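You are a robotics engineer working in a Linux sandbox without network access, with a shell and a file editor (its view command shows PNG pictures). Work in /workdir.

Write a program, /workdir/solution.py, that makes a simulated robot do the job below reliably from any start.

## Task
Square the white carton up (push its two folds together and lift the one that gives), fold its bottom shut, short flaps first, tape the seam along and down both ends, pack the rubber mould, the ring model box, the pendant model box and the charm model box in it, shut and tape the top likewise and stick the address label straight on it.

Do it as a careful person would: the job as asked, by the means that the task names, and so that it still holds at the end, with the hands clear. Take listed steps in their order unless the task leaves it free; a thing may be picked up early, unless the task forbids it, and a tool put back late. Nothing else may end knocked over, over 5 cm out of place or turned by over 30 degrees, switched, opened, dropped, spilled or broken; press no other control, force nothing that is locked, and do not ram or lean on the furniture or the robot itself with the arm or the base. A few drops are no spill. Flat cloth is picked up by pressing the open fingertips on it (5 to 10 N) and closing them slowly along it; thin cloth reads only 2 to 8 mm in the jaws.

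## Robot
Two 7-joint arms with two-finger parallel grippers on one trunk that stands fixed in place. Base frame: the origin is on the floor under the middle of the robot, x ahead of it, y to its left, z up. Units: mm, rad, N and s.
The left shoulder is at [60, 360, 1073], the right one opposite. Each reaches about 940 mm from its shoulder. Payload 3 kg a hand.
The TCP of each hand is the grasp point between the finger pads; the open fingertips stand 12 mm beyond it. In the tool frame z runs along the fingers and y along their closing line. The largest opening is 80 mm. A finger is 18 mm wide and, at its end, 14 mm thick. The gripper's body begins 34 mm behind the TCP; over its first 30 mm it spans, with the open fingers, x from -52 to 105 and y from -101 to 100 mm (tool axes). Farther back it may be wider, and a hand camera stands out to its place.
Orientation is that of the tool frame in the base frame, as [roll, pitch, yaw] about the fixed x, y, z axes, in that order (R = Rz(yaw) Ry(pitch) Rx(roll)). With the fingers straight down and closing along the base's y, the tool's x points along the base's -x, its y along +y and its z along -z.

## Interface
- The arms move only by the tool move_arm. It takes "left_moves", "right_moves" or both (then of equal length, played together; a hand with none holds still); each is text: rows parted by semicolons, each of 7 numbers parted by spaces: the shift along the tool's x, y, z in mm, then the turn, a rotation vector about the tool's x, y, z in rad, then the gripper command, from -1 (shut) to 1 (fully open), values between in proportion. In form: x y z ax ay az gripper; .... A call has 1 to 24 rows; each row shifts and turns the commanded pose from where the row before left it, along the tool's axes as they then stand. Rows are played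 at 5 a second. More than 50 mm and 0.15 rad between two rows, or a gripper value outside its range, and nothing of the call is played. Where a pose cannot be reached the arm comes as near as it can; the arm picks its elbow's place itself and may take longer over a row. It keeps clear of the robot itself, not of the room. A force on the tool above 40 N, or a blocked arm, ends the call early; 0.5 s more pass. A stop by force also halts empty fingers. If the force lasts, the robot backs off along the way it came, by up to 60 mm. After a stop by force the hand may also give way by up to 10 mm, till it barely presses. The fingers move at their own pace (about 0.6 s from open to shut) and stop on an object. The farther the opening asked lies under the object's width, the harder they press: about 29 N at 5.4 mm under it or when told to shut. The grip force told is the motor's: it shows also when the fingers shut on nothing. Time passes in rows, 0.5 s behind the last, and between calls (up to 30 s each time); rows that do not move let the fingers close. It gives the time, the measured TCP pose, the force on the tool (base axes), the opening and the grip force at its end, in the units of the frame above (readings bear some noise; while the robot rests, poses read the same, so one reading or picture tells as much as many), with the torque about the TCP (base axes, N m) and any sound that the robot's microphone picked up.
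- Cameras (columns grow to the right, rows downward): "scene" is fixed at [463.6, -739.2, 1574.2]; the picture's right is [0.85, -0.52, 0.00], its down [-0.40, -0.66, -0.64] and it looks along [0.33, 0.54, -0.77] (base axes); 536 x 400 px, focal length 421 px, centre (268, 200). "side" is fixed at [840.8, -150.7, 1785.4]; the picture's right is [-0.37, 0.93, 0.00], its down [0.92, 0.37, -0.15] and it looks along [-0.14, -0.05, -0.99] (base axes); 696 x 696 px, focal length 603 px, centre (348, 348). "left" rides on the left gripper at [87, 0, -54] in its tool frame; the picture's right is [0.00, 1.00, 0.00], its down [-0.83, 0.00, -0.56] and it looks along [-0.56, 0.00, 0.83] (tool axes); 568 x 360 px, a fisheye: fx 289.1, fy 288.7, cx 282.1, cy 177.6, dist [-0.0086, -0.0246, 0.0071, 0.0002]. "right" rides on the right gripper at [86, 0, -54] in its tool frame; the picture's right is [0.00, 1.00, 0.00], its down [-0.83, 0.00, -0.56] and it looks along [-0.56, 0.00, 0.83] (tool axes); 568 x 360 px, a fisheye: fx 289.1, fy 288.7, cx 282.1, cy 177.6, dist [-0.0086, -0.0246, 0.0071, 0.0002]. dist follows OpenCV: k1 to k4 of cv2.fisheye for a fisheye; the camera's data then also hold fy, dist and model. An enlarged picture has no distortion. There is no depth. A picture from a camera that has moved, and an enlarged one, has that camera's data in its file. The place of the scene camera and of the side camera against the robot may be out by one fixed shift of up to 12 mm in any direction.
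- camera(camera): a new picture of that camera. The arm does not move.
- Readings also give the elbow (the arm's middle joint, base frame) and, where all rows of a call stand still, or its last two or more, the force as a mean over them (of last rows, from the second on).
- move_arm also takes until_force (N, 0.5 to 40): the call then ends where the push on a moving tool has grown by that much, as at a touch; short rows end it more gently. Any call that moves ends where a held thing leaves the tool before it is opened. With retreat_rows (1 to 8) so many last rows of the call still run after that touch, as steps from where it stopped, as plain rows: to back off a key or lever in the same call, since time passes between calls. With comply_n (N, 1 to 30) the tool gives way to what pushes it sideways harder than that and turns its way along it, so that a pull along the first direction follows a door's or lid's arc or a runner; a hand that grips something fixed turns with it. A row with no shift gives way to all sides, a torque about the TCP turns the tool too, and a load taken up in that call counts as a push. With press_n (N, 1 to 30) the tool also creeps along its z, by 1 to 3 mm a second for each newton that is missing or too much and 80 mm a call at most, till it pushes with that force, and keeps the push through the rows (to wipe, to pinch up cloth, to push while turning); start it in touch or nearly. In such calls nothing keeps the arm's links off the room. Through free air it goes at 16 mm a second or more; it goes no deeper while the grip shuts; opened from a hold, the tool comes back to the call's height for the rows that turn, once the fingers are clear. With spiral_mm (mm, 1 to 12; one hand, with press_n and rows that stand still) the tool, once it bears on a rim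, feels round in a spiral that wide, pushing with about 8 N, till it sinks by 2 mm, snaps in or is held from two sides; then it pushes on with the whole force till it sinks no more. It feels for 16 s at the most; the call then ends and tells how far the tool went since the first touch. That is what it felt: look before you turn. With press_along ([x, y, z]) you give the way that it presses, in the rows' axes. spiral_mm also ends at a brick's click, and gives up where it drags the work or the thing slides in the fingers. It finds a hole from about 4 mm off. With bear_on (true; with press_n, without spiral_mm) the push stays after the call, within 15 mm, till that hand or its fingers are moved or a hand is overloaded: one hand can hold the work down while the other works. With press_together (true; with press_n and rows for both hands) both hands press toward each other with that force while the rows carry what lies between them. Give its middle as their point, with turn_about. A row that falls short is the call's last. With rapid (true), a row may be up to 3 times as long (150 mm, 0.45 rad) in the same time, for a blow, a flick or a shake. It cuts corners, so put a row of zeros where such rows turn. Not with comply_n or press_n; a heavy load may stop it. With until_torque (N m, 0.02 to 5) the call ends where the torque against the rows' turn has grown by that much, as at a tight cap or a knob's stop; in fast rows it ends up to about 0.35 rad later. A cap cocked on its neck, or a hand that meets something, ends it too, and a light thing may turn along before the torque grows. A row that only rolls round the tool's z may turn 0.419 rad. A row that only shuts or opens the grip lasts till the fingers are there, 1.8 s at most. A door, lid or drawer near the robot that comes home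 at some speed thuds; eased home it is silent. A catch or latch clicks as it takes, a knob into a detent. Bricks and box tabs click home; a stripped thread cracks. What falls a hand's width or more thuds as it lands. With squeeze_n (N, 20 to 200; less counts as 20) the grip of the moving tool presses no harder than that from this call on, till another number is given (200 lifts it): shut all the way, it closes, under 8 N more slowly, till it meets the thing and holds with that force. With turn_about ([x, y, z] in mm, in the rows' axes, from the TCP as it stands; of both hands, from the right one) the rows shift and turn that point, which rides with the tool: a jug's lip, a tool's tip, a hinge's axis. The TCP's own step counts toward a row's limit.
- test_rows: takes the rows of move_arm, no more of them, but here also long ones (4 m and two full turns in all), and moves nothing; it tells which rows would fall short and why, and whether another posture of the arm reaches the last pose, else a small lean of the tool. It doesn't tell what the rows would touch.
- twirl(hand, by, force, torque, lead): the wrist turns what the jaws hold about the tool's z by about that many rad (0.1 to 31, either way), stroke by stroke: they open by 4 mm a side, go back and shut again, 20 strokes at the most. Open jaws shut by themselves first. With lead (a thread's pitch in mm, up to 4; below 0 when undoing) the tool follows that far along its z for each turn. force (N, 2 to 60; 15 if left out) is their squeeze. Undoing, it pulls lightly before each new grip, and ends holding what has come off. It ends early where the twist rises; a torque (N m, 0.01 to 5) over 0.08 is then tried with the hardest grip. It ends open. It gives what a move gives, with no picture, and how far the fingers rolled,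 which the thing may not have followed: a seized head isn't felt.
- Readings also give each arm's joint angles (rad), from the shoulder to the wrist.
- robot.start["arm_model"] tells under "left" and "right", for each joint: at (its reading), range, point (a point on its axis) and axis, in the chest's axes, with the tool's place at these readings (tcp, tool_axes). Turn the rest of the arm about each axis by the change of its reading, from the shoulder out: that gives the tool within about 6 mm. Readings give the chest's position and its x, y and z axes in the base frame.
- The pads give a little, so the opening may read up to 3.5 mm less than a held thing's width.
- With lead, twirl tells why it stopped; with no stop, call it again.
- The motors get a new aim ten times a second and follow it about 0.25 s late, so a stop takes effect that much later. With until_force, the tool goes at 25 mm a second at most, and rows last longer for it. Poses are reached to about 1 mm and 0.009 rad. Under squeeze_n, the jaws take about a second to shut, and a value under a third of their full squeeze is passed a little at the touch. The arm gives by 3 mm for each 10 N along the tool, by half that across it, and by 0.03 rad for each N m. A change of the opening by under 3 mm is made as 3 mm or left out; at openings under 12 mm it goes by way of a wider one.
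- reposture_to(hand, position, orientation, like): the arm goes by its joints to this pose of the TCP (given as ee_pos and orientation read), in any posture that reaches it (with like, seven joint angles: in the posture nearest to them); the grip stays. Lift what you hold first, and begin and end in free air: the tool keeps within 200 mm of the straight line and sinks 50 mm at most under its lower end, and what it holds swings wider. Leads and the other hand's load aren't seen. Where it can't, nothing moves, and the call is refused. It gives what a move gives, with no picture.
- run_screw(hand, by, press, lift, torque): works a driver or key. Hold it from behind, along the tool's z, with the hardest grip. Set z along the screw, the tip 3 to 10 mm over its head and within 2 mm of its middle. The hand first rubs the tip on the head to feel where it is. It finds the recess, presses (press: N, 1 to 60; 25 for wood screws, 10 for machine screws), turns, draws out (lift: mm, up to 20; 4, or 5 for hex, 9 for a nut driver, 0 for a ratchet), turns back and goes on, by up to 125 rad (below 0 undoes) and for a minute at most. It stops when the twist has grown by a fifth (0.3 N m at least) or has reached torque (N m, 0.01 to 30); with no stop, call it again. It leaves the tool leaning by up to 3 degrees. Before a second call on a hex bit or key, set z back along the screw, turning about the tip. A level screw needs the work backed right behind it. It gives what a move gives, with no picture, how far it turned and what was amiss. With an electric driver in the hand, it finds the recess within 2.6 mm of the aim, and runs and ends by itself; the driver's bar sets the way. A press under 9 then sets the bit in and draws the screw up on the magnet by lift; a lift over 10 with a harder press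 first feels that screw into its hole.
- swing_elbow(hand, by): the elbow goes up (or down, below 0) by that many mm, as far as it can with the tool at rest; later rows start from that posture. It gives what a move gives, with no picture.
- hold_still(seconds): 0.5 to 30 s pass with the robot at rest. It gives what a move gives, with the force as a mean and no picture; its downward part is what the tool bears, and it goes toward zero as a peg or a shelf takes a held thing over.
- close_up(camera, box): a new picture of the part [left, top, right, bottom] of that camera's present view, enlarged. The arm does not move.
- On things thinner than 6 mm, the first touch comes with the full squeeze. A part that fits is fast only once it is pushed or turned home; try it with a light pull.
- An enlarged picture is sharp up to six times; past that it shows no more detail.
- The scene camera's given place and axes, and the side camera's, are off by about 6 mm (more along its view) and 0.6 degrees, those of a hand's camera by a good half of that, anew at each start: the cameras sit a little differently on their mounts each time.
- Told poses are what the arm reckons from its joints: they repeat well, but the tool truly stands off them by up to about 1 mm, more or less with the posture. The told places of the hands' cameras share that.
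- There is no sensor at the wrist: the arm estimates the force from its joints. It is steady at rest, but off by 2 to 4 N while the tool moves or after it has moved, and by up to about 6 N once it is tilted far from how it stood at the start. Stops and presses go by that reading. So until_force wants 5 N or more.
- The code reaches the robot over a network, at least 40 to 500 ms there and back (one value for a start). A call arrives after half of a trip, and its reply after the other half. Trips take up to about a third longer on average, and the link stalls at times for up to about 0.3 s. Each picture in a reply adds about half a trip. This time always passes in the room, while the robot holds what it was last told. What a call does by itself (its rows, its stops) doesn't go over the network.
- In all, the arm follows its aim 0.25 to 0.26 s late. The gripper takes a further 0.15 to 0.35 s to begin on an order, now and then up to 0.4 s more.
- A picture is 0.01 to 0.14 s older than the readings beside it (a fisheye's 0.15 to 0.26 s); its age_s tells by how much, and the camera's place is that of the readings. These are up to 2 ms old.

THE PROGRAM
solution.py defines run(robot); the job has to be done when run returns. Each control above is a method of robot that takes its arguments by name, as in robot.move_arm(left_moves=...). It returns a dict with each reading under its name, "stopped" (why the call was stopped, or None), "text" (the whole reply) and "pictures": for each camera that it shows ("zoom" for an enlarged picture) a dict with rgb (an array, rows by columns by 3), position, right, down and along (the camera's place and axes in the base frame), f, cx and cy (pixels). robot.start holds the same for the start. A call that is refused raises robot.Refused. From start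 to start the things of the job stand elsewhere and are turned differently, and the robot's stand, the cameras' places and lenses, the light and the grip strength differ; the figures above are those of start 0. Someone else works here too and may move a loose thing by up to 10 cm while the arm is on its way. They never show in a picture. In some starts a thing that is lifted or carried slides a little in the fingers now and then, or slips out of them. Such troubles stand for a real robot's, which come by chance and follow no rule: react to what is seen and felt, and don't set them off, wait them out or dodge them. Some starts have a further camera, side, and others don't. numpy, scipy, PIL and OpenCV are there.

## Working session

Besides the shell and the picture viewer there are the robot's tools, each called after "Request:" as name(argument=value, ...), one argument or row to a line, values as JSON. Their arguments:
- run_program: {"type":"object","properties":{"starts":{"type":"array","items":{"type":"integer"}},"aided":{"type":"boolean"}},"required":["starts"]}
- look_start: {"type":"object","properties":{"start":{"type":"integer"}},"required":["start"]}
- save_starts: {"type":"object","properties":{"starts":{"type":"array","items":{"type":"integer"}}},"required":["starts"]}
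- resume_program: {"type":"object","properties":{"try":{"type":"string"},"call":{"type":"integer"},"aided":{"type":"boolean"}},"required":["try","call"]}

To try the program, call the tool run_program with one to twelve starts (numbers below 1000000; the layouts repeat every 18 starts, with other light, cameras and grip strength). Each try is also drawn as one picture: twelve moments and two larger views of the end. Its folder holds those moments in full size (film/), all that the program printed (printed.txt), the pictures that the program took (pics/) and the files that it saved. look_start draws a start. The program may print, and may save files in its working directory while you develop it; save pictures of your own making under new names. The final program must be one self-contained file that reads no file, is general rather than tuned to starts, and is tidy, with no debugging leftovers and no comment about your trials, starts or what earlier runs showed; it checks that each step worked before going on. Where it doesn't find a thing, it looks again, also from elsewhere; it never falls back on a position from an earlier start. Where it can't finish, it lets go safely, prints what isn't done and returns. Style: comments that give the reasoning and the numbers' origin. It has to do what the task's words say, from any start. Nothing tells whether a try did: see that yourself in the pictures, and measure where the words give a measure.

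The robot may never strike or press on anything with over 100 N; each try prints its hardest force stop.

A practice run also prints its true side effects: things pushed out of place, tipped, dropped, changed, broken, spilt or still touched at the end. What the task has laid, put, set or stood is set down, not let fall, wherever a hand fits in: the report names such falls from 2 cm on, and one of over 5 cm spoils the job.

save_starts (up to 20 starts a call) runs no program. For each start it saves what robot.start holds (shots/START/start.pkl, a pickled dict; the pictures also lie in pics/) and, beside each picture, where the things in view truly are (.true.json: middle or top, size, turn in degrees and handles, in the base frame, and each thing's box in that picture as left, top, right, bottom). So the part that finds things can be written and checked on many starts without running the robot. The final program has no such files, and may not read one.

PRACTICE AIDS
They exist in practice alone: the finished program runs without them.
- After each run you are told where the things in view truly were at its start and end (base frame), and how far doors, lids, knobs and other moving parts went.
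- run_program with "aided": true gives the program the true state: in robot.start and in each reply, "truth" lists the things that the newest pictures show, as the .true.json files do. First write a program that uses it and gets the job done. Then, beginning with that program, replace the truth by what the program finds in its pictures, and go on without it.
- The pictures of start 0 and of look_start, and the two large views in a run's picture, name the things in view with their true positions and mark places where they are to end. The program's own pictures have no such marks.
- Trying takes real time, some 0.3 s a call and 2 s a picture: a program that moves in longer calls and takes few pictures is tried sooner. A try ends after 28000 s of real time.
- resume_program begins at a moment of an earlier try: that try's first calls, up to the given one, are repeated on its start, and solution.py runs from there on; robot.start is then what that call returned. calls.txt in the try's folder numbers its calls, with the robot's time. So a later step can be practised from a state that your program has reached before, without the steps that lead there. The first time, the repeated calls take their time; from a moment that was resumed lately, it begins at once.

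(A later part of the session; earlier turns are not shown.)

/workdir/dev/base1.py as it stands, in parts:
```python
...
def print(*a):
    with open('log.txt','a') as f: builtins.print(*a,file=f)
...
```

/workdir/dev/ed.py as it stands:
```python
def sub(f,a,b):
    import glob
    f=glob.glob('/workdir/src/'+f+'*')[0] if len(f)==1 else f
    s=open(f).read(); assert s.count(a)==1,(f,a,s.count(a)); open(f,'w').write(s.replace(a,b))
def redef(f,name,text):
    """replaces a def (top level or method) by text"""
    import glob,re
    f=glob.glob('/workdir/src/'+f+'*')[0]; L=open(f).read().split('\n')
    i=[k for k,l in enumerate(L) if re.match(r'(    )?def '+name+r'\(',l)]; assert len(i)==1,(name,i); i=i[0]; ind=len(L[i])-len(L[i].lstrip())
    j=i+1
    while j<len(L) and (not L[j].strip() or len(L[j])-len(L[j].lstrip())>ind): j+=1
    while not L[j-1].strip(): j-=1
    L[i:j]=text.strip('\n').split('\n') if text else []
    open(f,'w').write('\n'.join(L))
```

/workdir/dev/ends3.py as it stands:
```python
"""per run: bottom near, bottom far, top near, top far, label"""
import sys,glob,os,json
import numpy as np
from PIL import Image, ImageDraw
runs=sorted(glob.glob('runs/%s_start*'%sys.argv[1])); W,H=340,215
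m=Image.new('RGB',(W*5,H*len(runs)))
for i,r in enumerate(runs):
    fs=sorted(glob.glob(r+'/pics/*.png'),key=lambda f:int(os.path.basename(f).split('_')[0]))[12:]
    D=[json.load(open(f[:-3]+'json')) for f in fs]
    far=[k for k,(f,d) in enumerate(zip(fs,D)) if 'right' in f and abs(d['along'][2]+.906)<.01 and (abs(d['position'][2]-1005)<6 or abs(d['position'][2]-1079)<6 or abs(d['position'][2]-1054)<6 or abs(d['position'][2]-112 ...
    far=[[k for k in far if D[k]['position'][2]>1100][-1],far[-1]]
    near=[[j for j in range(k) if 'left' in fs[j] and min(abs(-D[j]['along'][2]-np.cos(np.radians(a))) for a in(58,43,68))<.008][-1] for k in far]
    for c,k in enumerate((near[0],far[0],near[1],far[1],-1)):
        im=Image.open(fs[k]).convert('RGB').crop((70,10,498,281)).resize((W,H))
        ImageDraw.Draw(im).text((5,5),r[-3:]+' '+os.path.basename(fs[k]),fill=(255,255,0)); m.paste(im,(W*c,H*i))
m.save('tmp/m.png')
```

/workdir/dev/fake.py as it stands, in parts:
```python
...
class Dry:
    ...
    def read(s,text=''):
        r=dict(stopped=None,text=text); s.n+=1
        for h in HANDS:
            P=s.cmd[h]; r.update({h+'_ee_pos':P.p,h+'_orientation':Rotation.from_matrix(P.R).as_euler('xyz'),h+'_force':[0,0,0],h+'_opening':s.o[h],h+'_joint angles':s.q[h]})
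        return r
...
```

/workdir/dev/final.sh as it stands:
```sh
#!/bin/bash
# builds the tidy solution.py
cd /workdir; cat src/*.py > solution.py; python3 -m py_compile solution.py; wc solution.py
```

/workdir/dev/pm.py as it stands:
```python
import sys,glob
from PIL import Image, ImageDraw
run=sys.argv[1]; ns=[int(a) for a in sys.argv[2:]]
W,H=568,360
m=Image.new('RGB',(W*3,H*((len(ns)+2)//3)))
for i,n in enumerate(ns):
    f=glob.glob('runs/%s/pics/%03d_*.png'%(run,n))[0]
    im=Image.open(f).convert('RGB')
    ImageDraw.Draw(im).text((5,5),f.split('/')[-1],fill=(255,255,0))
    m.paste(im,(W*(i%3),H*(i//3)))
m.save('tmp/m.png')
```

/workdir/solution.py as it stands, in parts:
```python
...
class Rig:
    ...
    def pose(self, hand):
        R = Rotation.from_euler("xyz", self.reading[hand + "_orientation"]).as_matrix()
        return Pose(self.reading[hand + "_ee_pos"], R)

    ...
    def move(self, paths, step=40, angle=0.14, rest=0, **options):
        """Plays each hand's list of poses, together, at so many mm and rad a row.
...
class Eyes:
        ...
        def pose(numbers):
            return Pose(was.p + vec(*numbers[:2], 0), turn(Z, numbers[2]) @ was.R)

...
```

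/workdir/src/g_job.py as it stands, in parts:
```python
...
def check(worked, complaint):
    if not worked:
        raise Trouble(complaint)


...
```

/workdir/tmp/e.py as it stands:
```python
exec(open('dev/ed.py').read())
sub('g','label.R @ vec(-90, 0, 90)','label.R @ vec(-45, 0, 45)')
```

View /workdir/runs/130_start177/film.png

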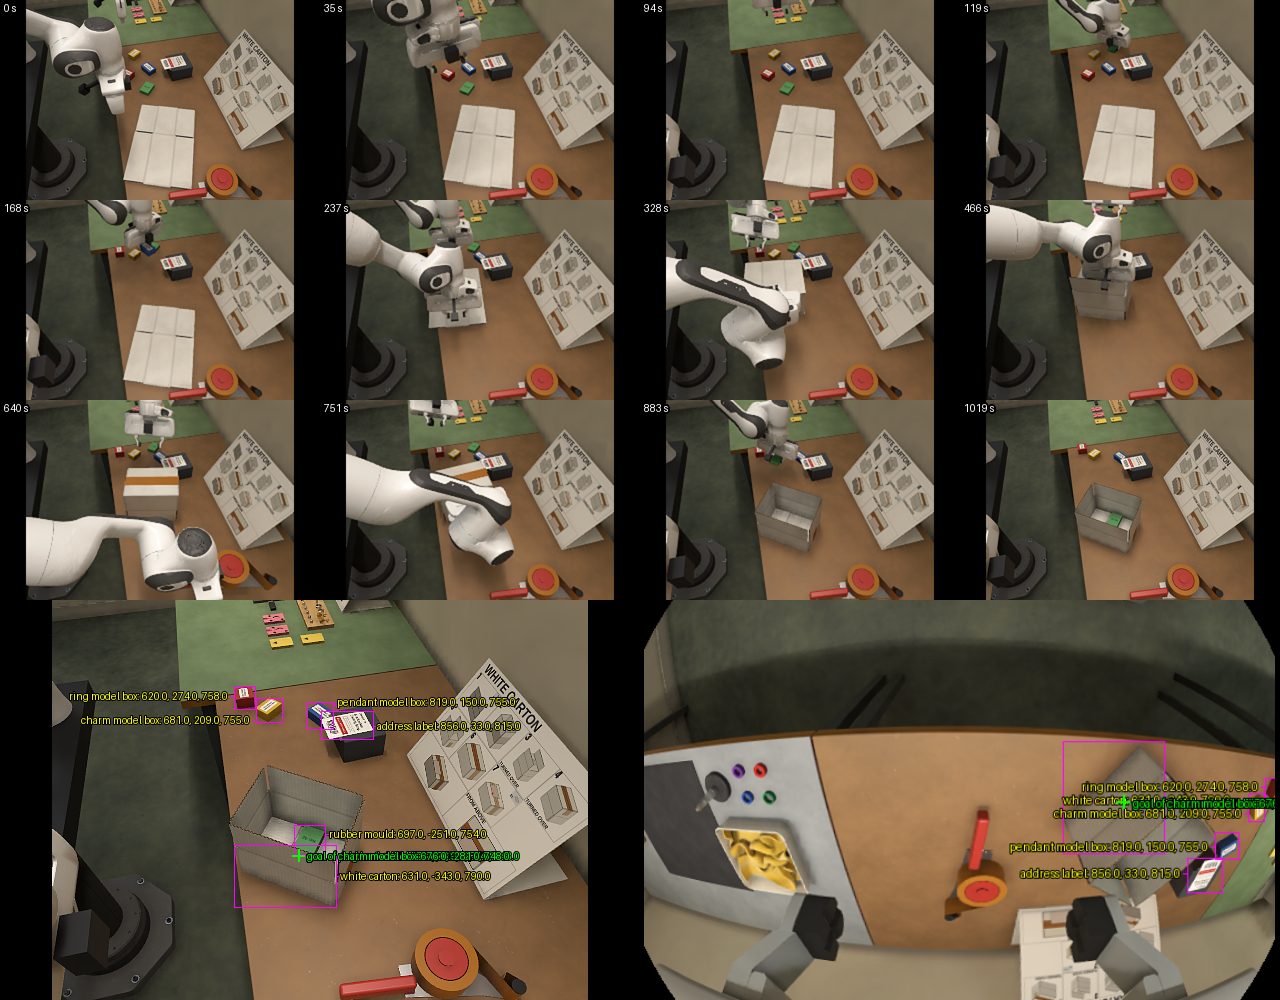

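```bash
cd /workdir; cat src/g_job.py
```

```text
# ---------------------------------------------------------------- the job

def close(a, b, mm, degrees):
    return max(a.gap(b) / (mm, np.radians(degrees))) < 1


def check(worked, complaint):
    if not worked:
        raise Trouble(complaint)


class Job:
    """The steps of the job. Each begins from what it sees, so it can be tried again after trouble."""

    def __init__(self, robot):
        self.rig = Rig(robot)
        self.eyes = Eyes(self.rig)
        self.planner = Planner(self.rig, self.eyes)
        self.work = self.site = None    # what the carton was last placed for, and where
        self.held = {}                  # for a laden hand, the thing's name and the grasp on it
        self.homeless = []              # the goods for which there is no other place just now
        self.jammed = False             # whether a short flap would not pass the long ones
        self.strips = 0                 # how many ends are taped
        self.home = None                # where the gun belongs, once it has slipped from the hand
        self.used = []                  # the goods once packed, the feeder once empty
        self.steps = [("find the things", self.eyes.survey),
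                      ("square the carton up", self.erect),
                      ("stand the carton bottom up", self.stand_up),
                      ("fold the bottom shut", self.fold),
                      ("tape the bottom", lambda: self.tape(1, FLIPPING)),
                      ("turn the carton over", self.turn_over),
                      *[("pack the " + name, lambda name=name: self.pack(name)) for name in GOODS],
                      ("fold the top shut", self.fold),
                      ("tape the top", lambda: self.tape(2, ADDRESSING)),
                      ("stick the label on", self.address),
                      ("put the tape gun back", self.retrieve_gun)]

    @property
    def carton(self):
        return self.eyes.places["carton"]

    def loose(self):
        return [name for name in GOODS if name not in self.used]

    # ------------------------------------------------------------ keeping track

    def review(self):
        """Looks at all the things again, as they may have been moved or have slipped from a hand."""
        eyes = self.eyes
        for name in THINGS:
            if name in self.loose() and name not in self.rig.room and eyes.sees_packed(name):
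                self.used.append(name)
            if name not in self.used:
                hand = "right" if name in ("carton", "gun") else "left"
                self.rig.park(OTHER[hand])
                # What the carton hides just now is sought again when its turn comes.
                with suppress(*[Trouble] * (name != "carton")):
                    eyes.find(name, hand, [])
        for name in self.loose() * 2:
            with suppress(Trouble):
                if name in eyes.lifted and name in self.rig.room and not eyes.find_face(name, "left"):
                    self.nudge(name)

    def confirm(self, pictures):
        """Measures the carton afresh; the work planned only holds if it is about where it was."""
        expected = self.carton
        seen = self.eyes.recognise("carton", pictures)
        check(seen and close(expected, seen, 25, 8), "the carton is not as expected")
        return pictures

    def take_stand(self, paths, opening):
        """Brings hands to the starts of their paths on the carton, the nearer one first."""
        for hand in sorted(paths, key=lambda hand: norm(self.rig.aim[hand].p - self.carton.p)):
            self.rig.grip(hand, opening)
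            self.rig.travel(hand, self.carton @ sparse(paths[hand]))

    def hover(self, hand, name, grasps, onward=lambda grasp: []):
        """Brings a hand over the best of some grasps() on a thing; gives it in the thing's frame.

        Things may be moved while the arm is on its way, so the hand stops short, where its
        camera sees the whole thing, and seeks it again.
        """
        self.rig.park(OTHER[hand])
        for _ in range(4):
            place = self.eyes.places[name]
            paths = [place @ [before(grasp), grasp] + onward(grasp) for grasp in grasps()]
            check(paths, "there is no room to grasp the %s" % name)
            grasp = place.inverse() @ self.rig.travel(hand, *paths)[1]
            seen = self.eyes.recognise(name, [self.eyes.shoot(hand)])
            if seen and close(place, seen, 10, 8):
                self.rig.go(hand, [seen @ grasp + z * Z for z in (80, 35)], step=20)
                return grasp
            if not seen:
                self.eyes.find(name, hand, [])
        raise Trouble("the %s does not stay in one place" % name)

    def withdraw(self):
        """Takes both hands off the work, and sets down what they still hold."""
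        rig, eyes, self.site = self.rig, self.eyes, None
        rig.note(rig.robot.hold_still(seconds=2))       # jaws that have lost their load need that to shut
        for hand in HANDS:
            if hand in self.held and rig.opening(hand) < 10:
                if self.held.pop(hand)[0] == "gun":
                    self.home = self.home or eyes.places["gun"]
                rig.load[hand] = None
            if rig.load[hand] is None:
                rig.grip(hand, max(rig.jaws[hand], 40))
        low = [hand for hand in HANDS if eyes.top and rig.aim[hand].p[2] < eyes.top + 240]
        if low:
            # Level hands may have the carton between them, so they draw back before they rise.
            clear = {hand: rig.aim[hand].back(20 * (rig.aim[hand].R[2, 2] > -0.3)) for hand in low}
            rig.move({hand: [pose, pose + (eyes.top + 250 - pose.p[2]) * Z] for hand, pose in clear.items()}, step=10)
        for hand, (name, grasp) in list(self.held.items()):
            rig.park(OTHER[hand])
            self.put(hand, name, grasp, [eyes.places[name]])

    # ------------------------------------------------------------ moving things about

    def bring(self, *works):
        """Slides the carton to a place that suits some work, and clears the goods from there."""
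        placed = self.site and self.work in works and close(self.carton, self.site, 25, 8)
        if self.site and not placed:
            self.review()
        shape = self.carton.inverse() @ self.rig.room["carton"]
        stuck = [name for name in self.loose() if name in self.homeless or not self.grasps("left", name)]
        if not placed:
            self.work, self.site = self.planner.site(self.carton, shape, works, stuck)
        work = self.work

        def easy():
            return self.planner.ease([self.carton], shape, work, np.ones(1), 0.12)

        site = self.carton if placed and easy() else self.site
        needed = carried(site.p, site.R, np.vstack([filled(shape), work.balls])) + (0, 0, 0, work.berth - 4)
        for _ in range(10):
            way = self.planner.slide(self.carton, site, shape, stuck)
            swept = np.vstack([needed, *carried(*stacked(way), filled(shape))])
            for name in self.loose():
                if name in self.rig.room and name not in stuck and clearance(swept, self.rig.room[name]) < 4:
                    self.set_aside(name, swept)
            if close(self.carton, site, 4, 2) or close(self.carton, site, 8, 4) and easy():
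                self.homeless = []
                return
            self.drag(way)
        raise Trouble("the carton does not follow the hand")

    def drag(self, way):
        """Slides the carton by an upright flap, or else by bearing on it."""
        rig, eyes = self.rig, self.eyes
        pinch = eyes.skew and pinching(eyes.upper)
        grasps = pinch or (dragging(LID)[1::2] if eyes.skew else dragging(12))      # a pad on each long flap
        rig.grip("right", 40 if pinch else 80)
        grasp = self.hover("right", "carton", lambda: grasps, lambda grasp: [pose @ grasp for pose in way])
        rig.go("right", self.carton @ grasp + 4 * Z, step=15)
        if pinch:
            rig.grip("right", 0, squeeze_n=200)
            rig.shift("right", 3 * Z)
        else:
            # A carton that stands on its flaps has them bent under by the drag of 10 N.
            rig.bear("right", 6 if eyes.lower is OPEN else 10)
        grasp = self.carton.inverse() @ rig.aim["right"]
        path = subdivide([[pose @ grasp for pose in way]], 12, 0.05 if pinch else 0.02)[0][1:]
        if not pinch:
            # Two pads slip if they twist a carton on the spot; one that slides in circles turns freely.
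            path = [pose + 10 * turn(Z, 45 * i) @ X for i, pose in enumerate(path)] + path[-1:]
        rig.go("right", path)
        rig.grip("right", 40 if pinch else 80)
        rig.shift("right", 130 * Z)
        eyes.place("carton", way[-1])
        eyes.find("carton", "right", [eyes.shoot("right")])

    def access(self, hand, poses, *ignored):
        """The room (mm, up to 15) that an open hand has on its way to each of some grasps."""
        rig, paths = self.rig, [[before(pose), pose + 70 * Z, pose + 35 * Z, pose] for pose in poses]
        room = clearance(carried(*stacked(sum(paths, [])), OPEN_HAND), rig.obstacles("bench", *ignored))
        ease = rig.arms[hand].postures(paths, rig.obstacles(), 16)[1]
        return np.minimum(room.reshape(-1, 4).min(1), 100 * ease - 8).clip(None, 15)

    def grasps(self, hand, name, least=0):
        """The ways in which a hand can take one of the goods, best first; it is the right that packs.

        The hand's balls are some 6 mm too big, so at need the room may be as little as least.
        """
        size = self.eyes.things[name].size
        ways = holds(size, hand == "right")
        room = self.access(hand, self.eyes.places[name] @ ways, name).clip(None, 8)
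        if on_edge(size) and room[:2].max() > 0:        # the two that can lay it flat
            ways, room = ways[:2], room[:2]
        order = np.argsort(np.linspace(0, 6, len(ways)) - room)[:12]
        return [ways[i] for i in order if room[i] > np.clip(room.max() - 2, least, 0)]

    def pick(self, hand, name, grasps, opening, squeeze):
        """Lifts a thing by one of some grasps(); gives the hand's pose in the thing's frame."""
        rig, eyes = self.rig, self.eyes
        for _ in range(4):
            rig.grip(hand, opening)
            grasp = self.hover(hand, name, grasps)
            size = eyes.things[name].size
            if not rig.go(hand, eyes.places[name] @ grasp, until_force=7):
                eyes.lifted.add(name)
                rig.grip(hand, 0, squeeze_n=squeeze)
                if abs(rig.opening(hand) - size @ np.abs(grasp.R[:, 1]).round()) < 7:
                    if name in GOODS and on_edge(size) and grasp.R[2, 0] < -0.5:
                        eyes.things[name], grasp = GOODS[name], laid_flat(size, grasp)
                    self.held[hand], rig.load[hand] = (name, grasp), filled(grasp.inverse() @ eyes.things[name].bulk)
                    del rig.room[name]
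                    rig.shift(hand, 130 * Z, step=25)
                    return grasp
                rig.grip(hand, opening)
            rig.shift(hand, 130 * Z)
        raise Trouble("the %s could not be picked up" % name)

    def let_go(self, hand):
        self.rig.grip(hand, min(self.rig.opening(hand) + 14, 80))
        self.rig.load[hand] = None
        self.eyes.lifted.discard(self.held.pop(hand)[0])

    def put(self, hand, name, grasp, places):
        """Stands the held thing at the best of some places on the bench."""
        rig = self.rig
        pose = rig.travel(hand, *[[place @ grasp + z * Z for z in (110, 0)] for place in places])[1]
        rig.go(hand, pose + 40 * Z, step=25)
        rig.touch(hand, -55 * Z, 5)
        self.let_go(hand)
        self.eyes.place(name, pose @ grasp.inverse())
        rig.shift(hand, 60 * Z)
        rig.jaws[hand] = 80
        rig.go(hand, before(pose))
        self.eyes.find(name, hand, [self.eyes.shoot(hand)])

    def nudge(self, name):
        """Shoves one of the goods some 50 mm toward free room, so that it drops off what props it up."""
        rig, eyes, place = self.rig, self.eyes, self.eyes.places[name]
        lines = [place @ spot(0, 0, 0, yaw) @ spot(0, aside, 0) for yaw in range(0, 360, 15) for aside in (-15, 0, 15)]
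        ways, goals = [line @ shoving() for line in lines], np.array([line @ vec(55, 0, 25) for line in lines])
        hand, others = vec(*HAND_BALLS[:-4], (0, 0, 0, 10)), rig.obstacles("bench", name)
        room = clearance(carried(*stacked(sum(ways, [])), hand), others).reshape(len(ways), -1).min(1)
        room = np.min([room, distances(goals, others) - 12, goals[:, 0] - eyes.front - 45], axis=0)
        ways = [ways[i] for i in np.argsort(-room)[:6] if room[i] > 0]
        check(ways, "the %s is hemmed in" % name)
        rig.grip("left", 0)
        way = rig.travel("left", *ways)
        met = rig.go("left", way[1:-1], step=6, until_force=10)
        rig.go("left", rig.aim["left"] + 100 * Z if met else way[-1])
        rig.grip("left", 80)
        eyes.place(name, place + (way[3].p - way[2].p))
        eyes.find(name, "left", [])

    def set_aside(self, name, swept, hand_over=False):
        """Moves one of the goods out of the way of some balls, and before it any that hem it in.

        To hand it over, it goes where the right hand can take it for packing, or the left one lay it flat first.
        """
        eyes, place = self.eyes, self.eyes.places[name]
        for other in self.loose():
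            beside = 0 < norm(eyes.places[other].p - place.p) < 150
            if beside and not self.grasps("left", name) and self.grasps("left", other):
                self.set_aside(other, [*swept, vec(*place.p, 90)])
        grasp = self.pick("left", name, lambda: self.grasps("left", name, -6), 80, 20)
        near = vec(450, 0 if hand_over else 300, 0)
        # The last margin is just more than half the diagonal of the largest of the goods.
        places = [Pose(p, turn(Z, yaw) @ place.R) for margin, stride in ((80, 3), (58, 3), (46, 2))
                  for p in eyes.free_spots(near, margin, swept)[:20 * stride:stride]
                  for yaw in (0, -45, 45, -90, 90)]
        room = self.access("left", [place @ grasp for place in places]) if places else vec(-9)
        if room.max() < 0:
            self.homeless.append(name)
            raise Trouble("the bench has no room for the %s" % name)
        if hand_over:
            size = eyes.things[name].size
            taker = "left" if on_edge(size) else "right"
            taken = sum([place @ holds(size, taker == "right")[:2] for place in places], [])
            room = np.minimum(room, self.access(taker, taken).reshape(-1, 2).max(1))
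        self.put("left", name, grasp, [places[i] for i in np.flatnonzero(room > room.max() - 2)[:8]])

    # ------------------------------------------------------------ setting the carton up

    def erect(self):
        if not self.eyes.skew:
            self.bring(ERECTING)
< truncated lines 281-417 >
...d, approach[-1:] + first, step=5)
        if hand == "left":
            rig.shift("right", 130 * Z, step=15)
            rig.shift("right", self.carton.R @ vec(0, -100, 40))
        rig.go(hand, second, step=8)
        rig.go(hand, back)
        self.eyes.expect([0, 2, k], (87, 87, 45))

    def stand_by_flaps(self, k):
        self.take_stand({hand: sum(folding(hand), []) for hand in HANDS}, 70)
        pictures = self.confirm([self.eyes.shoot(hand) for hand in HANDS])
        check(self.eyes.flap(k, pictures) > FOLDED, "a long flap does not stay in")

    def tape(self, strips, next_work):
        rig, eyes = self.rig, self.eyes
        if self.strips < 2:     # once both ends are taped, the gun can wait till the label is on
            self.retrieve_gun()
        if self.strips < strips:
            self.bring(*SEALING)
            self.pick("right", "gun", lambda: [HANDLE], 60, 200)
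            rig.travel("right", self.carton @ sparse(sum(taping(self.work.onward), [])),
                       beside=self.carton @ holding_long_flaps())
            self.confirm([eyes.look("left", self.carton.p + 60 * Z, self.carton.yaw - 50, 400, 55)])
            self.draw_tape()
            self.strips += 1
            self.put("right", "gun", HANDLE, [eyes.places["gun"]])
        self.check_tape(-1, eyes.look("left", self.carton.p, self.carton.yaw - 25, 380, 50))
        # A hand only gets round to see the far wall once the carton is nearer.
        self.bring(next_work)
        rig.park("left")
        rig.travel("right", [self.carton @ PEERING])
        self.check_tape(1, eyes.shoot("right"))

    def retrieve_gun(self):
        """Takes a gun that has slipped back to its place; 20 mm and 10 degrees keep its middle within 40 mm."""
        if "gun" in self.eyes.lifted:
            self.right_gun()
        if self.home and not close(self.eyes.places["gun"], self.home, 20, 10):
            self.pick("right", "gun", lambda: [HANDLE], 60, 200)
            self.put("right", "gun", HANDLE, [self.home])
        self.home = None

    def right_gun(self):
        """A dropped gun may stand on edge or lie upside down.

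        If it is too far off, hemmed in or propped against something, it is first drawn to a place
        with its roll 85 mm or more from the bench's edge.
        """
        rig, eyes = self.rig, self.eyes
        rig.park("left")
        rig.grip("right", 80)
        home = self.home or eyes.places["gun"]
        near = spot(max(eyes.front - 35, 470), max(home.p[1], -620), eyes.top, home.yaw)

        def rated(ways):
            ease = rig.arms["right"].postures(subdivide(ways, 25, 0.08), rig.obstacles(), 24)[1]
            room = clearance(carried(*stacked([way[0] for way in ways]), HAND_BALLS), rig.obstacles("bench", "gun"))
            return np.minimum(100 * ease, room + 10)

        for _ in range(8):
            middle = eyes.places["gun"] @ vec(80, 0, 29)
            slant = np.interp(middle[0], [700, 1000], [15, 45])
            gun = eyes.find("gun", "right", [eyes.look("right", middle, yaw, 400, slant) for yaw in (-30, 30)])
            if norm(gun @ vec(80, 0, 29) - middle) > 100:       # too far aside to be seen well
                continue
            up, handle = gun.R[2, 2], gun @ HANDLE
            if up > 0.95 and rated([[handle]]).max() >= 10:
                with suppress(Trouble):
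                    rig.travel("right", [before(handle), handle])
                    eyes.lifted.discard("gun")
                    return
            ways, opening, result = overturning(gun, near), 60, near
            if abs(up) < 0.3:
                ways, opening, result = tipping(gun, eyes.top), 80, gun
            if up > 0.3 or -0.95 < up < -0.3 or rated(ways).max() < 10:
                ways, opening, result = hauling(gun, near @ (50 * X)), 60, near
            rates = rated(ways)
            rig.grip("right", opening)
            way = rig.travel("right", *[[way[0].back(70)] + way for way, rate in zip(ways, rates)
                                        if rate >= min(rates.max(), 10)])[1:]
            check(not rig.go("right", way[0], until_force=7), "the jaws do not get round the gun")
            rig.grip("right", 0, squeeze_n=20)
            with suppress(Trouble):     # the roller may slip out, but the gun has then come part of the way
                rig.go("right", way, step=6)
            eyes.place("gun", result + (rig.aim["right"].p - way[-1].p) * (1, 1, 0))
            rig.grip("right", 80)
            rig.go("right", rig.aim["right"].back(70), step=8)
        raise Trouble("the gun does not lie on its side")

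    def check_tape(self, end, picture):
        self.confirm([picture])
        if not self.eyes.taped(end, picture):
            self.strips -= 1
            raise Trouble("the tape does not run along the seam and down both ends")

    def start_tape(self, stroke):
        """Rolls up the far wall; the tape has caught there once it is heard to unwind."""
        rig, outward, clear = self.rig, self.carton.R[:, 0], self.rig.aim["right"]
        rig.sounds.clear()
        for deeper in (0, 6, 12):
            rig.go("right", [pose + -deeper * outward for pose in stroke], step=7)
            if rig.heard("rip"):
                return
            rig.go("right", [clear + 54 * Z, clear], step=7)
        raise Trouble("the tape does not catch on the carton")

    def roller_lag(self):
        """How far the carton holds the roller above where it was sent."""
        return ((self.rig.pose("right") @ GUN_GRIP.inverse()).p - (self.rig.aim["right"] @ GUN_GRIP.inverse()).p)[2]

    def press_roller(self):
        """Shifts the gun along its length till the roller bears on the lid with 10 N; gives that shift.

        The force reading errs by as much as the tape needs to stick. The arm's give tells it
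        better, 0.45 mm for each newton.
        """
        rig, shift = self.rig, 0
        if self.roller_lag() > 9:       # it may be caught on the flaps' ends; a hop frees it
            rig.go("right", [rig.aim["right"] + 24 * Z, rig.aim["right"]], step=5)
        for _ in range(3):
            missing = np.clip(4.5 - self.roller_lag(), -4, 4)
            if abs(missing) < 1:
                break
            rig.shift("right", missing * rig.aim["right"].R @ GUN_GRIP.R[0], step=3)
            shift += missing
        return shift

    def draw_tape(self):
        """One strip from the far wall to the near one, while the left hand holds the carton."""
        rig, eyes, carton, onward = self.rig, self.eyes, self.carton, self.work.onward
        ahead = carton.R[:, 0]
        slide = onward * ahead
        parts, steady = iter(carton @ taping(onward)), (carton + slide) @ steadying()
        deeper, inward = 0, 0

        def draw(path=None, step=7):
            rig.go("right", [pose + (inward - deeper * pose.R[:, 0]) for pose in path or next(parts)], step=step)

        # The pads land wide apart, as one that caught a flap's edge would drag the carton aside.
        self.take_stand({"left": helping_to_tape(onward)}, 80)
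        _, over, down = carton @ holding_long_flaps()
        rig.go("left", [over, down + 15 * Z], step=12)
        rig.jaws["left"] = 70
        rig.go("left", down, step=4)
        draw(step=20)
        self.start_tape(next(parts))
        draw()
        deeper = self.press_roller()
        draw()
        if onward:
            # The left hand drags the carton; the roller eases off, to spare it the friction.
            lifted = {"left": rig.aim["left"] + -2 * Z, "right": rig.aim["right"] + 4 * Z}
            rig.move({hand: [pose, pose + slide] for hand, pose in lifted.items()}, step=10)
            eyes.place("carton", carton + slide)
        rig.go("left", steady[:3], step=25)
        # The carton may have lagged by some mm, and the roller has to clear its corner. A greater
        # jump only means that, from so near and low, one edge has passed for another.
        eyes.expect(range(4), SHUT)
        eyes.recognise("carton", [eyes.shoot("left")])
        if not close(self.carton, carton + slide, 10, 4):
            eyes.skew = 90
            eyes.place("carton", carton + slide)
        inward = (self.carton.p - carton.p - slide) @ ahead * ahead
        # Unless it is held down, the carton may tip as the roller nears its end.
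        rig.go("left", [pose + inward for pose in steady[3:]], step=20)
        rig.bear("left", 14)
        draw()
        inward -= 5 * ahead
        draw()
        start = rig.aim["right"].p - inward
        for _ in range(3):
            if self.roller_lag() > 5:
                rig.shift("right", -5 * ahead, step=5)
        with suppress(Trouble):     # a weak grip gives way at less, but at enough for the tape
            rig.bear("right", 9, ahead)
        inward = rig.aim["right"].p - start
        draw()
        rig.sounds.clear()
        for pose in next(parts):
            if not rig.heard("snap"):
                draw([pose])
        draw(step=15)
        rig.go("left", steady[:1:-1], step=25)

    # ------------------------------------------------------------ packing

    def pack(self, name):
        """Makes two stacks by turns. In the task's order each thing ends 15 mm above the other
        stack, which the camera has to clear."""
        rig, eyes = self.rig, self.eyes
        if name in self.used:
            return
        count = list(GOODS).index(name)
        side = 1 - 2 * (count % 2)
        height, doubt = sum(thing.size[2] for thing in list(GOODS.values())[count::-2]), 14
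        self.bring(FILLING)
        for _ in range(3):
            if self.grasps("right", name) and not on_edge(eyes.things[name].size):
                break
            self.set_aside(name, [], hand_over=True)
        # With something fallen in or on edge the stacks' heights are not known, and only the lid sets a limit.
        if any(each in eyes.lifted or on_edge(eyes.things[each].size) for each in [*self.used, name]):
            height, doubt = 0, SHORT_CREASE - DEEPEST - 6
        self.pick("right", name, lambda: self.grasps("right", name), 80, 20)
        check(any(self.stow(side, height, doubt, aside) for aside in (0, -4, 4)), "the hand does not fit in")
        check(eyes.sees_packed(name), "the %s is not seen in the carton" % name)
        self.used.append(name)

    def stow(self, side, height, doubt, aside):
        """Lowers the held thing onto its stack and lets go; tells whether it got there."""
        rig, eyes = self.rig, self.eyes
        self.confirm([eyes.look("right", self.carton @ vec(0, 25 * side, 60), self.carton.yaw + 90 * side, 310, 10)])
        path = rig.travel("right", self.carton @ packing(side, height, aside))
        check(rig.opening("right") > 20, "one of the goods slipped from the hand")
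        rig.go("right", path[1], step=25)
        if not rig.go("right", path[2:-1], step=5, until_force=12):
            rig.go("right", path[-1], step=5, until_force=8)
        arrived = rig.pose("right").p[2] < path[-1].p[2] + doubt
        if arrived:
            self.let_go("right")
        rig.go("right", [pose for pose in path[::-1] if pose.p[2] > rig.aim["right"].p[2]], step=15)
        return arrived

    # ------------------------------------------------------------ the label

    def address(self):
        if "feeder" not in self.used:
            self.bring(ADDRESSING)
            self.take_label()
        if self.rig.load["left"] is not None:
            self.lay_label()
        self.smooth_label()

    def take_label(self):
        rig, eyes, way = self.rig, self.eyes, OFFERED @ peeling()
        rig.grip("left", 60)
        self.hover("left", "feeder", lambda: way[:1], lambda _: eyes.places["feeder"] @ way)
        feeder = eyes.places["feeder"]
        rig.go("left", feeder @ way[:2], step=10)
        rig.grip("left", 0, squeeze_n=200)
        rig.go("left", feeder @ way[2:], step=8)
        bare = shown([eyes.shoot("left")], feeder @ OFFERED @ brick(40, 40, 0), "dark")
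        check(bare.mean() > 0.5, "the label stays on the feeder")
        rig.load["left"] = filled(boxes((-38, 38, -60, 0, 0, 100)))
        self.used.append("feeder")

    def lay_label(self):
        """The glue clings to a finger, so the right hand holds the label down while the left draws away."""
        rig, eyes = self.rig, self.eyes
        rig.travel("left", self.carton @ LABEL @ sparse(sum(labelling(), [])))
        rig.grip("right", 30)
        self.confirm([eyes.look("right", self.carton.p, self.carton.yaw + 110, 340, 40)])
        label = self.carton @ LABEL
        lay, leave = label @ labelling()
        rig.go("left", lay, step=6)
        rig.go("right", rig.travel("right", label @ dabbing(40, 30), beside=leave)[1], step=20)
        rig.bear("right", 12)
        rig.grip("left", 10)
        rig.load["left"] = None
        rig.go("left", leave, step=1.5)
        rig.shift("left", label.R @ vec(-45, 0, 45))
        rig.shift("right", 60 * Z)

    def smooth_label(self):
        """Dabs the label down all over, as wiping would drag the carton; then checks it by its red band."""
        rig, label = self.rig, self.carton @ LABEL
        rig.park("left")
        rig.travel("right", label @ (dabbing(48) + dabbing(-48)))
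        for x, opening in ((-4, 30), (-34, 30), (-50, 44), (26, 44), (42, 44)):
            down = label @ dabbing(x)[1]
            rig.jaws["right"] = opening
            rig.go("right", [down + 25 * Z, down], step=12)
            rig.bear("right", 12)
            rig.shift("right", 30 * Z)
        rig.jaws["right"] = 80
        rig.shift("right", 100 * Z)
        pictures = self.confirm([self.eyes.look("right", self.carton.p, label.yaw, 320, 25)])
        seen, share = locate(boxes((-20, -7, -33, 33, 0, 1)), self.carton @ LABEL, pictures, "red", 10)
        check(share > 0.4 and close(seen, self.carton @ LABEL, 20, 5), "the label does not lie straight on the lid")

    # ------------------------------------------------------------ seeing it through

    def attempt(self, step):
        """Tries a step up to eight times, with a fresh look round after each trouble; tells if it worked."""
        for again in range(8):
            try:
                if again:
                    self.withdraw()
                if again and self.work:
                    self.review()
                step()
                return True
            except Exception as trouble:
                print("Trouble:", trouble)
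        return False

    def leave_off(self):
        for action in (self.withdraw, lambda: self.rig.park("left"), lambda: self.rig.park("right")):
            try:
                action()
            except (Trouble, self.rig.robot.Refused) as trouble:
                print("Trouble:", trouble)


def run(robot):
    job = Job(robot)
    while job.steps and job.attempt(job.steps[0][1]):
        job.steps.pop(0)
    job.leave_off()
    print("Not done: " + "; ".join(name for name, _ in job.steps) if job.steps else "Done.")
```

```bash
cd /workdir; python3 dev/pm.py 130_start177 567 581 588 594; sed -n 150,226p src/b_arm.py; grep -n "def before" -A6 src/*.py; grep -n "def holds" -A22 src/*.py; python3 - <<'P'
import json,glob
for n in (556,567,581,588,594):
    f=glob.glob('/workdir/runs/130_start177/pics/%03d_*.json'%n)[0]; d=json.load(open(f)); print(n,d['position'],d['along'],d['right'])
P
```

```text
    def force(self, hand):
        return vec(*self.reading[hand + "_force"])

    def opening(self, hand):
        return self.reading[hand + "_opening"]

    def joints(self, hand):
        return vec(*self.reading[hand + "_joint angles"])

    def obstacles(self, *ignored):
        return [box for name, shape in self.room.items() if name not in ignored for box in shape]

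    def note(self, reading):
        self.reading = reading
        if reading.get("heard"):
            self.sounds.append(str(reading["heard"]))

    def heard(self, sound):
        return any(sound in each for each in self.sounds)

    def row(self, hand, pose):
        change = self.aim[hand].inverse() @ pose
        self.aim[hand] = pose
        numbers = [*change.p, *rotvec(change.R), np.clip(self.jaws[hand] / 40 - 1, -1, 1)]
        return " ".join("%.4f" % number for number in numbers)

    def move(self, paths, step=40, angle=0.14, rest=0, **options):
        """Plays each hand's list of poses, together, at so many mm and rad a row.

        Tells whether a touch that was asked for (until_force) ended it.
        """
        fine = subdivide([[self.aim[hand]] + path for hand, path in paths.items()], step, angle)
        fine = [path[1:] + path[-1:] * rest for path in fine]
        for first in range(0, len(fine[0]), 24):
            rows = {hand + "_moves": ";".join(self.row(hand, pose) for pose in path[first:first + 24])
                    for hand, path in zip(paths, fine)}
            self.note(self.robot.move_arm(**rows, **options))
            stop = self.reading["stopped"]
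            short = [hand for hand in paths if hand + " hand out of" in self.reading["text"]]
            # A stop leaves both hands at their measured poses.
            for hand in (HANDS if stop else short):
                self.aim[hand] = self.pose(hand)
            if stop and "until_force" in options:
                return True
            if stop or short:
                raise Trouble(stop or "the %s arm did not reach its pose" % short[0])
        return False

    def go(self, hand, path, **options):
        return self.move({hand: path if isinstance(path, list) else [path]}, **options)

    def shift(self, hand, by, **options):
        return self.go(hand, self.aim[hand] + by, **options)

    def touch(self, hand, by, force=6):
        """Moves by at most so much, until the hand meets something; gives where it did."""
        if not self.shift(hand, by, step=2, until_force=force):
            raise Trouble("the %s hand did not feel what it went for" % hand)
        return self.pose(hand)

    def bear(self, hand, force, along=-Z, most=20):
        """Presses on, by so many mm at most, till the push has grown by about that force; gives the shift.

        The arm gives 0.35 mm or more for each newton, so these steps don't overshoot.
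        """
        start, idle = self.aim[hand].p, self.force(hand)
        while norm(self.aim[hand].p - start) < most:
            missing = force + (self.force(hand) - idle) @ along
            if missing < 0.2 * force:
                return self.aim[hand].p - start
            self.shift(hand, 0.35 * missing * along, step=2.5)
        raise Trouble("the %s hand found nothing to bear on" % hand)

    def grip(self, hand, opening, **options):
        """Jaws that snap onto a hard thing may jolt the arm into a stop, so they get a second go."""
        if opening != self.jaws[hand]:
src/d_paths.py:22:def before(grasp):
src/d_paths.py-23-    """Short of a grasp, where the hand's camera sees the whole thing; a raised camera needs less distance."""
src/d_paths.py-24-    return grasp + (45 - 95 * max(grasp.R[2, 0], 0)) * grasp.R[:, 0] * (1, 1, 0) + 100 * Z
src/d_paths.py-25-
src/d_paths.py-26-
src/d_paths.py-27-def dragging(height):
src/d_paths.py-28-    """Ways to bear on the middle of the flat or shut carton. Only upright pads grip card."""
src/d_paths.py:275:def holds(size, to_pack):
src/d_paths.py-276-    """The ways to take one of the goods, the roomiest for the jaws first.
src/d_paths.py-277-
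src/d_paths.py-278-    To pack it, the leaning hand takes it by its very top, so that it will clear the wall by
src/d_paths.py-279-    5 mm. The flat mould is held so that it dips, as it would else not reach the floor.
src/d_paths.py-280-    Just to move it, the hand may turn a little from what is near, and lean till camera or block
src/d_paths.py-281-    nears the bench. A thing on edge is best taken leaning so far that the hand can lay it flat.
src/d_paths.py-282-    """
src/d_paths.py-283-    ways = [(toward, abs(size @ toward) / 2) for toward in (X, -X, Y, -Y)]
src/d_paths.py-284-    if to_pack:
src/d_paths.py-285-        dip = 16 if size[2] < 25 else 2
src/d_paths.py-286-        inset = INSET - 5 - size[2] * sin(dip)
src/d_paths.py-287-        return [Pose((half - inset) * toward + (size + 3) * Z, lean(toward, STOOP - dip)) for toward, half in ways]
src/d_paths.py-288-    righting = [Pose((4 - half) * toward + (size - 12) * Z, lean(toward, 35)) for toward, half in ways[2:]]
src/d_paths.py-289-    return (righting if on_edge(size) else []) + [
src/d_paths.py-290-        Pose(k * (half - 12) * toward + (size - 5 + abs(tilt) / 10) * Z, lean(turn(Z, askew) @ toward, tilt))
src/d_paths.py-291-        for pair, askew in ((ways[:2], 0), (ways[2:], 0), (ways[:2], 15), (ways[:2], -15))
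src/d_paths.py-292-        for tilt in (0, -15, 15, -30, 25, -42) for k in (0, -1, 1) for toward, half in pair]
src/d_paths.py-293-
src/d_paths.py-294-
src/d_paths.py-295-def on_edge(size):
src/d_paths.py-296-    return size[2] > size[1]
src/d_paths.py-297-
556 [677.1, 78.2, 890.3] [-0.4989, -0.5892, -0.6356] [0.7621, -0.6474, 0.0018]
567 [659.6, -302.8, 1154.9] [0.1893, 0.2455, -0.9507] [-0.8087, 0.5882, -0.0092]
581 [649.4, -260.9, 1166.8] [0.1877, -0.1349, -0.9729] [0.5825, 0.8128, -0.0004]
588 [473.0, 251.2, 880.3] [0.9023, -0.024, -0.4306] [0.0275, 0.9996, 0.0019]
594 [474.7, 252.2, 881.1] [0.9007, -0.0361, -0.433] [0.0401, 0.9992, -0.0001]
```

View /workdir/tmp/m.png

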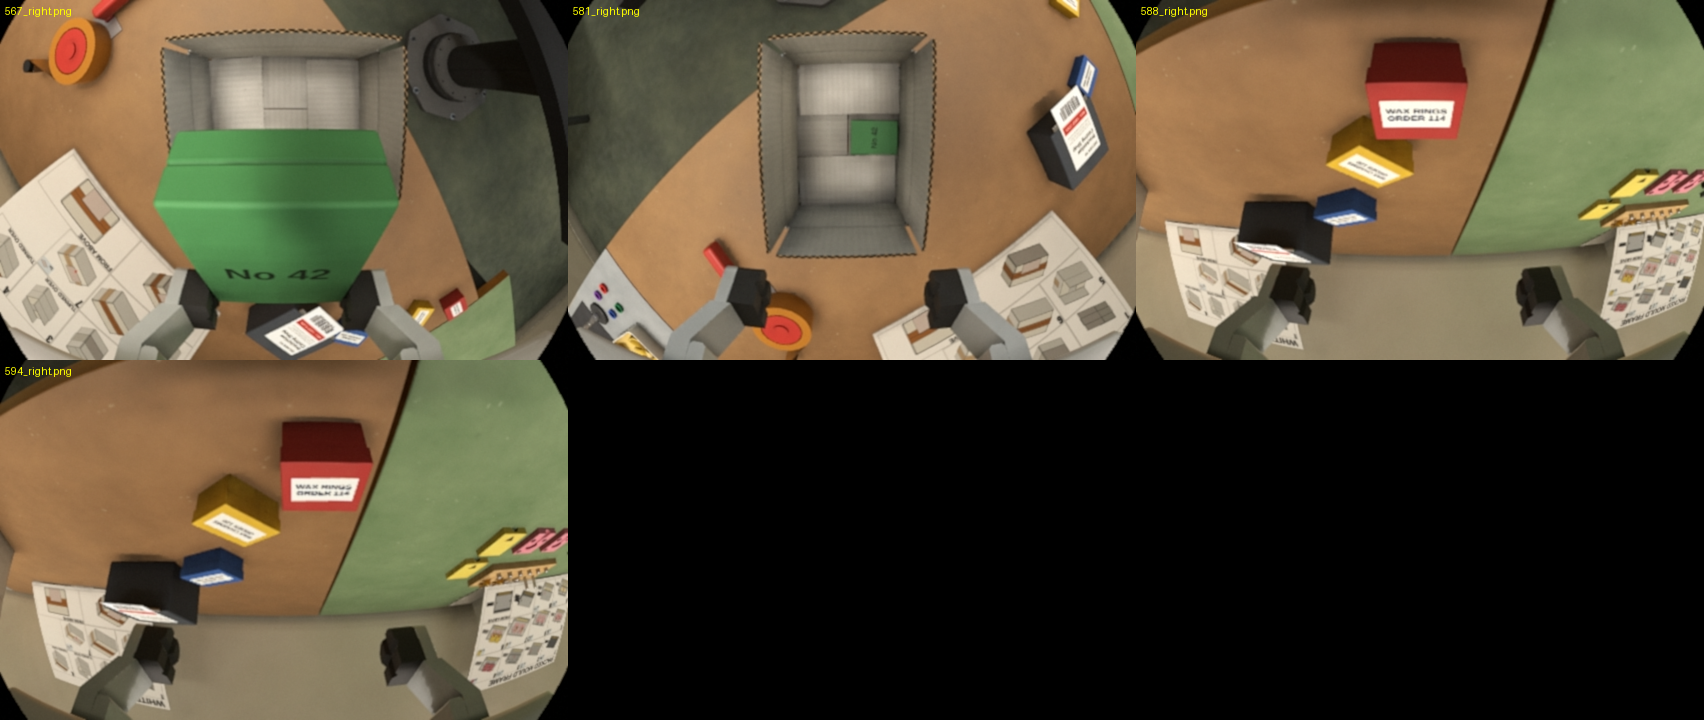

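```bash
cd /workdir; python3 - <<'P'
exec(open('dev/ed.py').read())
sub('g','''            rig.move({hand: [pose, pose + (eyes.top + 250 - pose.p[2]) * Z] for hand, pose in clear.items()}, step=10)
''','''            rise = {hand: [pose, pose + (eyes.top + 250 - pose.p[2]) * Z] for hand, pose in clear.items()}
            with suppress(Trouble):     # a hand at the end of its reach rises as far as it can
                rig.move(rise, step=10)
            check(not rig.reading["stopped"], "the hands do not come free")
''')
P
dev/final.sh; awk 'length > 120' solution.py; python3 dev/ends3.py 130; sed -n 278,345p src/g_job.py
```

```text
  2427  15955 122120 solution.py

    # ------------------------------------------------------------ setting the carton up

    def erect(self):
        if not self.eyes.skew:
            self.bring(ERECTING)
            self.square()
            self.lock()
        self.eyes.find("carton", "left", self.look_into_mouth())
        check(abs(self.eyes.skew - 90) < 15, "the carton does not stay square")

    def look_into_mouth(self):
        return [self.eyes.look("left", self.carton.p, self.carton.yaw + 55, 380, 45)]

    def square(self):
        """Pushes the two folds together and lifts the right one; ends with that hand holding the carton square."""
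        rig, eyes = self.rig, self.eyes
        self.take_stand({hand: [beside_fold(hand, 110)] + [squaring(hand, a) for a in OPENING] for hand in HANDS}, 50)
        self.confirm([eyes.shoot(hand) for hand in HANDS])
        flat = self.carton
        rig.move({hand: flat @ [beside_fold(hand, 30), beside_fold(hand, 5)] for hand in HANDS}, step=20)
        # The left fold is only 7 mm high, so that hand feels for the bench.
        low = (rig.touch("left", -15 * Z).p - (flat @ beside_fold("left", -3)).p) * Z
        rig.move({"left": [flat @ beside_fold("left", 0) + low, flat @ squaring("left", 0) + low],
                  "right": flat @ [beside_fold("right", 0), squaring("right", 0) + 5 * X]}, step=5)
        # Where the right hand feels the carton against the left tells its length to the millimetre.
        slack = {"left": low, "right": rig.touch("right", flat.R @ X * -15).p - (flat @ squaring("right", 0)).p}
        rig.move({hand: [flat @ squaring(hand, a) + slack[hand] for a in OPENING] for hand in HANDS}, step=4)
        rig.bear("right", 25, rig.aim["right"].R[:, 2], 40)
        eyes.lower, eyes.upper, eyes.skew = OPEN, OPEN, 90
        lying = eyes.place("carton", flat @ LYING)
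        rig.go("left", [rig.aim["left"] + lying.R @ by for by in (vec(-15, 0, 0), vec(-40, 20, 0))], step=8)
        rig.shift("left", 180 * Z)

    def lock(self):
        """Folds one short flap in, which keeps the walls from springing back; it only fits a square carton."""
        rig, eyes = self.rig, self.eyes
        for _ in range(6):
            pictures = self.look_into_mouth()
            if not eyes.recognise("carton", pictures):
                pictures = [eyes.look("left", self.carton.p, self.carton.yaw + 20, 420, 35)]
                check(eyes.recognise("carton", pictures), "the carton did not open")
            if eyes.flap(2, pictures) > 35:
                break
            if abs(eyes.skew - 90) > 1.5:
                rig.shift("right", -WIDTH * cos(eyes.skew) * self.carton.R[:, 0], step=3)
                continue
            rig.grip("left", 0)
            # Truing the carton up slides it by some 25 mm, which may leave the wrist less swing than planned.
            path = rig.travel("left", self.carton @ locking(), self.carton @ locking(42))
            rig.go("left", path[1], step=25)
            rig.go("left", path[2:], step=6)
            rig.go("left", path[::-1], step=25)
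            eyes.expect(2, 52)
        rig.go("right", [rig.aim["right"] + self.carton.R @ by for by in (vec(6, 10, 0), vec(40, 40, 0))], step=5)
        rig.shift("right", 100 * Z)

    def roll(self, axis, angle, shape, grasp):
        """Turns the carton between both hands; gives the pose in which that leaves it."""
        rig, carton = self.rig, self.carton
        axis = carton.R @ axis
        approach, carry, retreat = ({hand: rolling(hand, carton, axis, angle, shape, grasp)[k] for hand in HANDS}
                                    for k in range(3))
        self.take_stand({hand: carton.inverse() @ (approach[hand] + carry[hand] + retreat[hand]) for hand in HANDS}, 40)
        check(not rig.move({hand: approach[hand][:2] for hand in HANDS}, until_force=12),
              "a hand met something beside the carton")
        idle = (rig.force("left") - rig.force("right")) @ axis
        rig.move({hand: approach[hand][2:] for hand in HANDS}, step=4)
```

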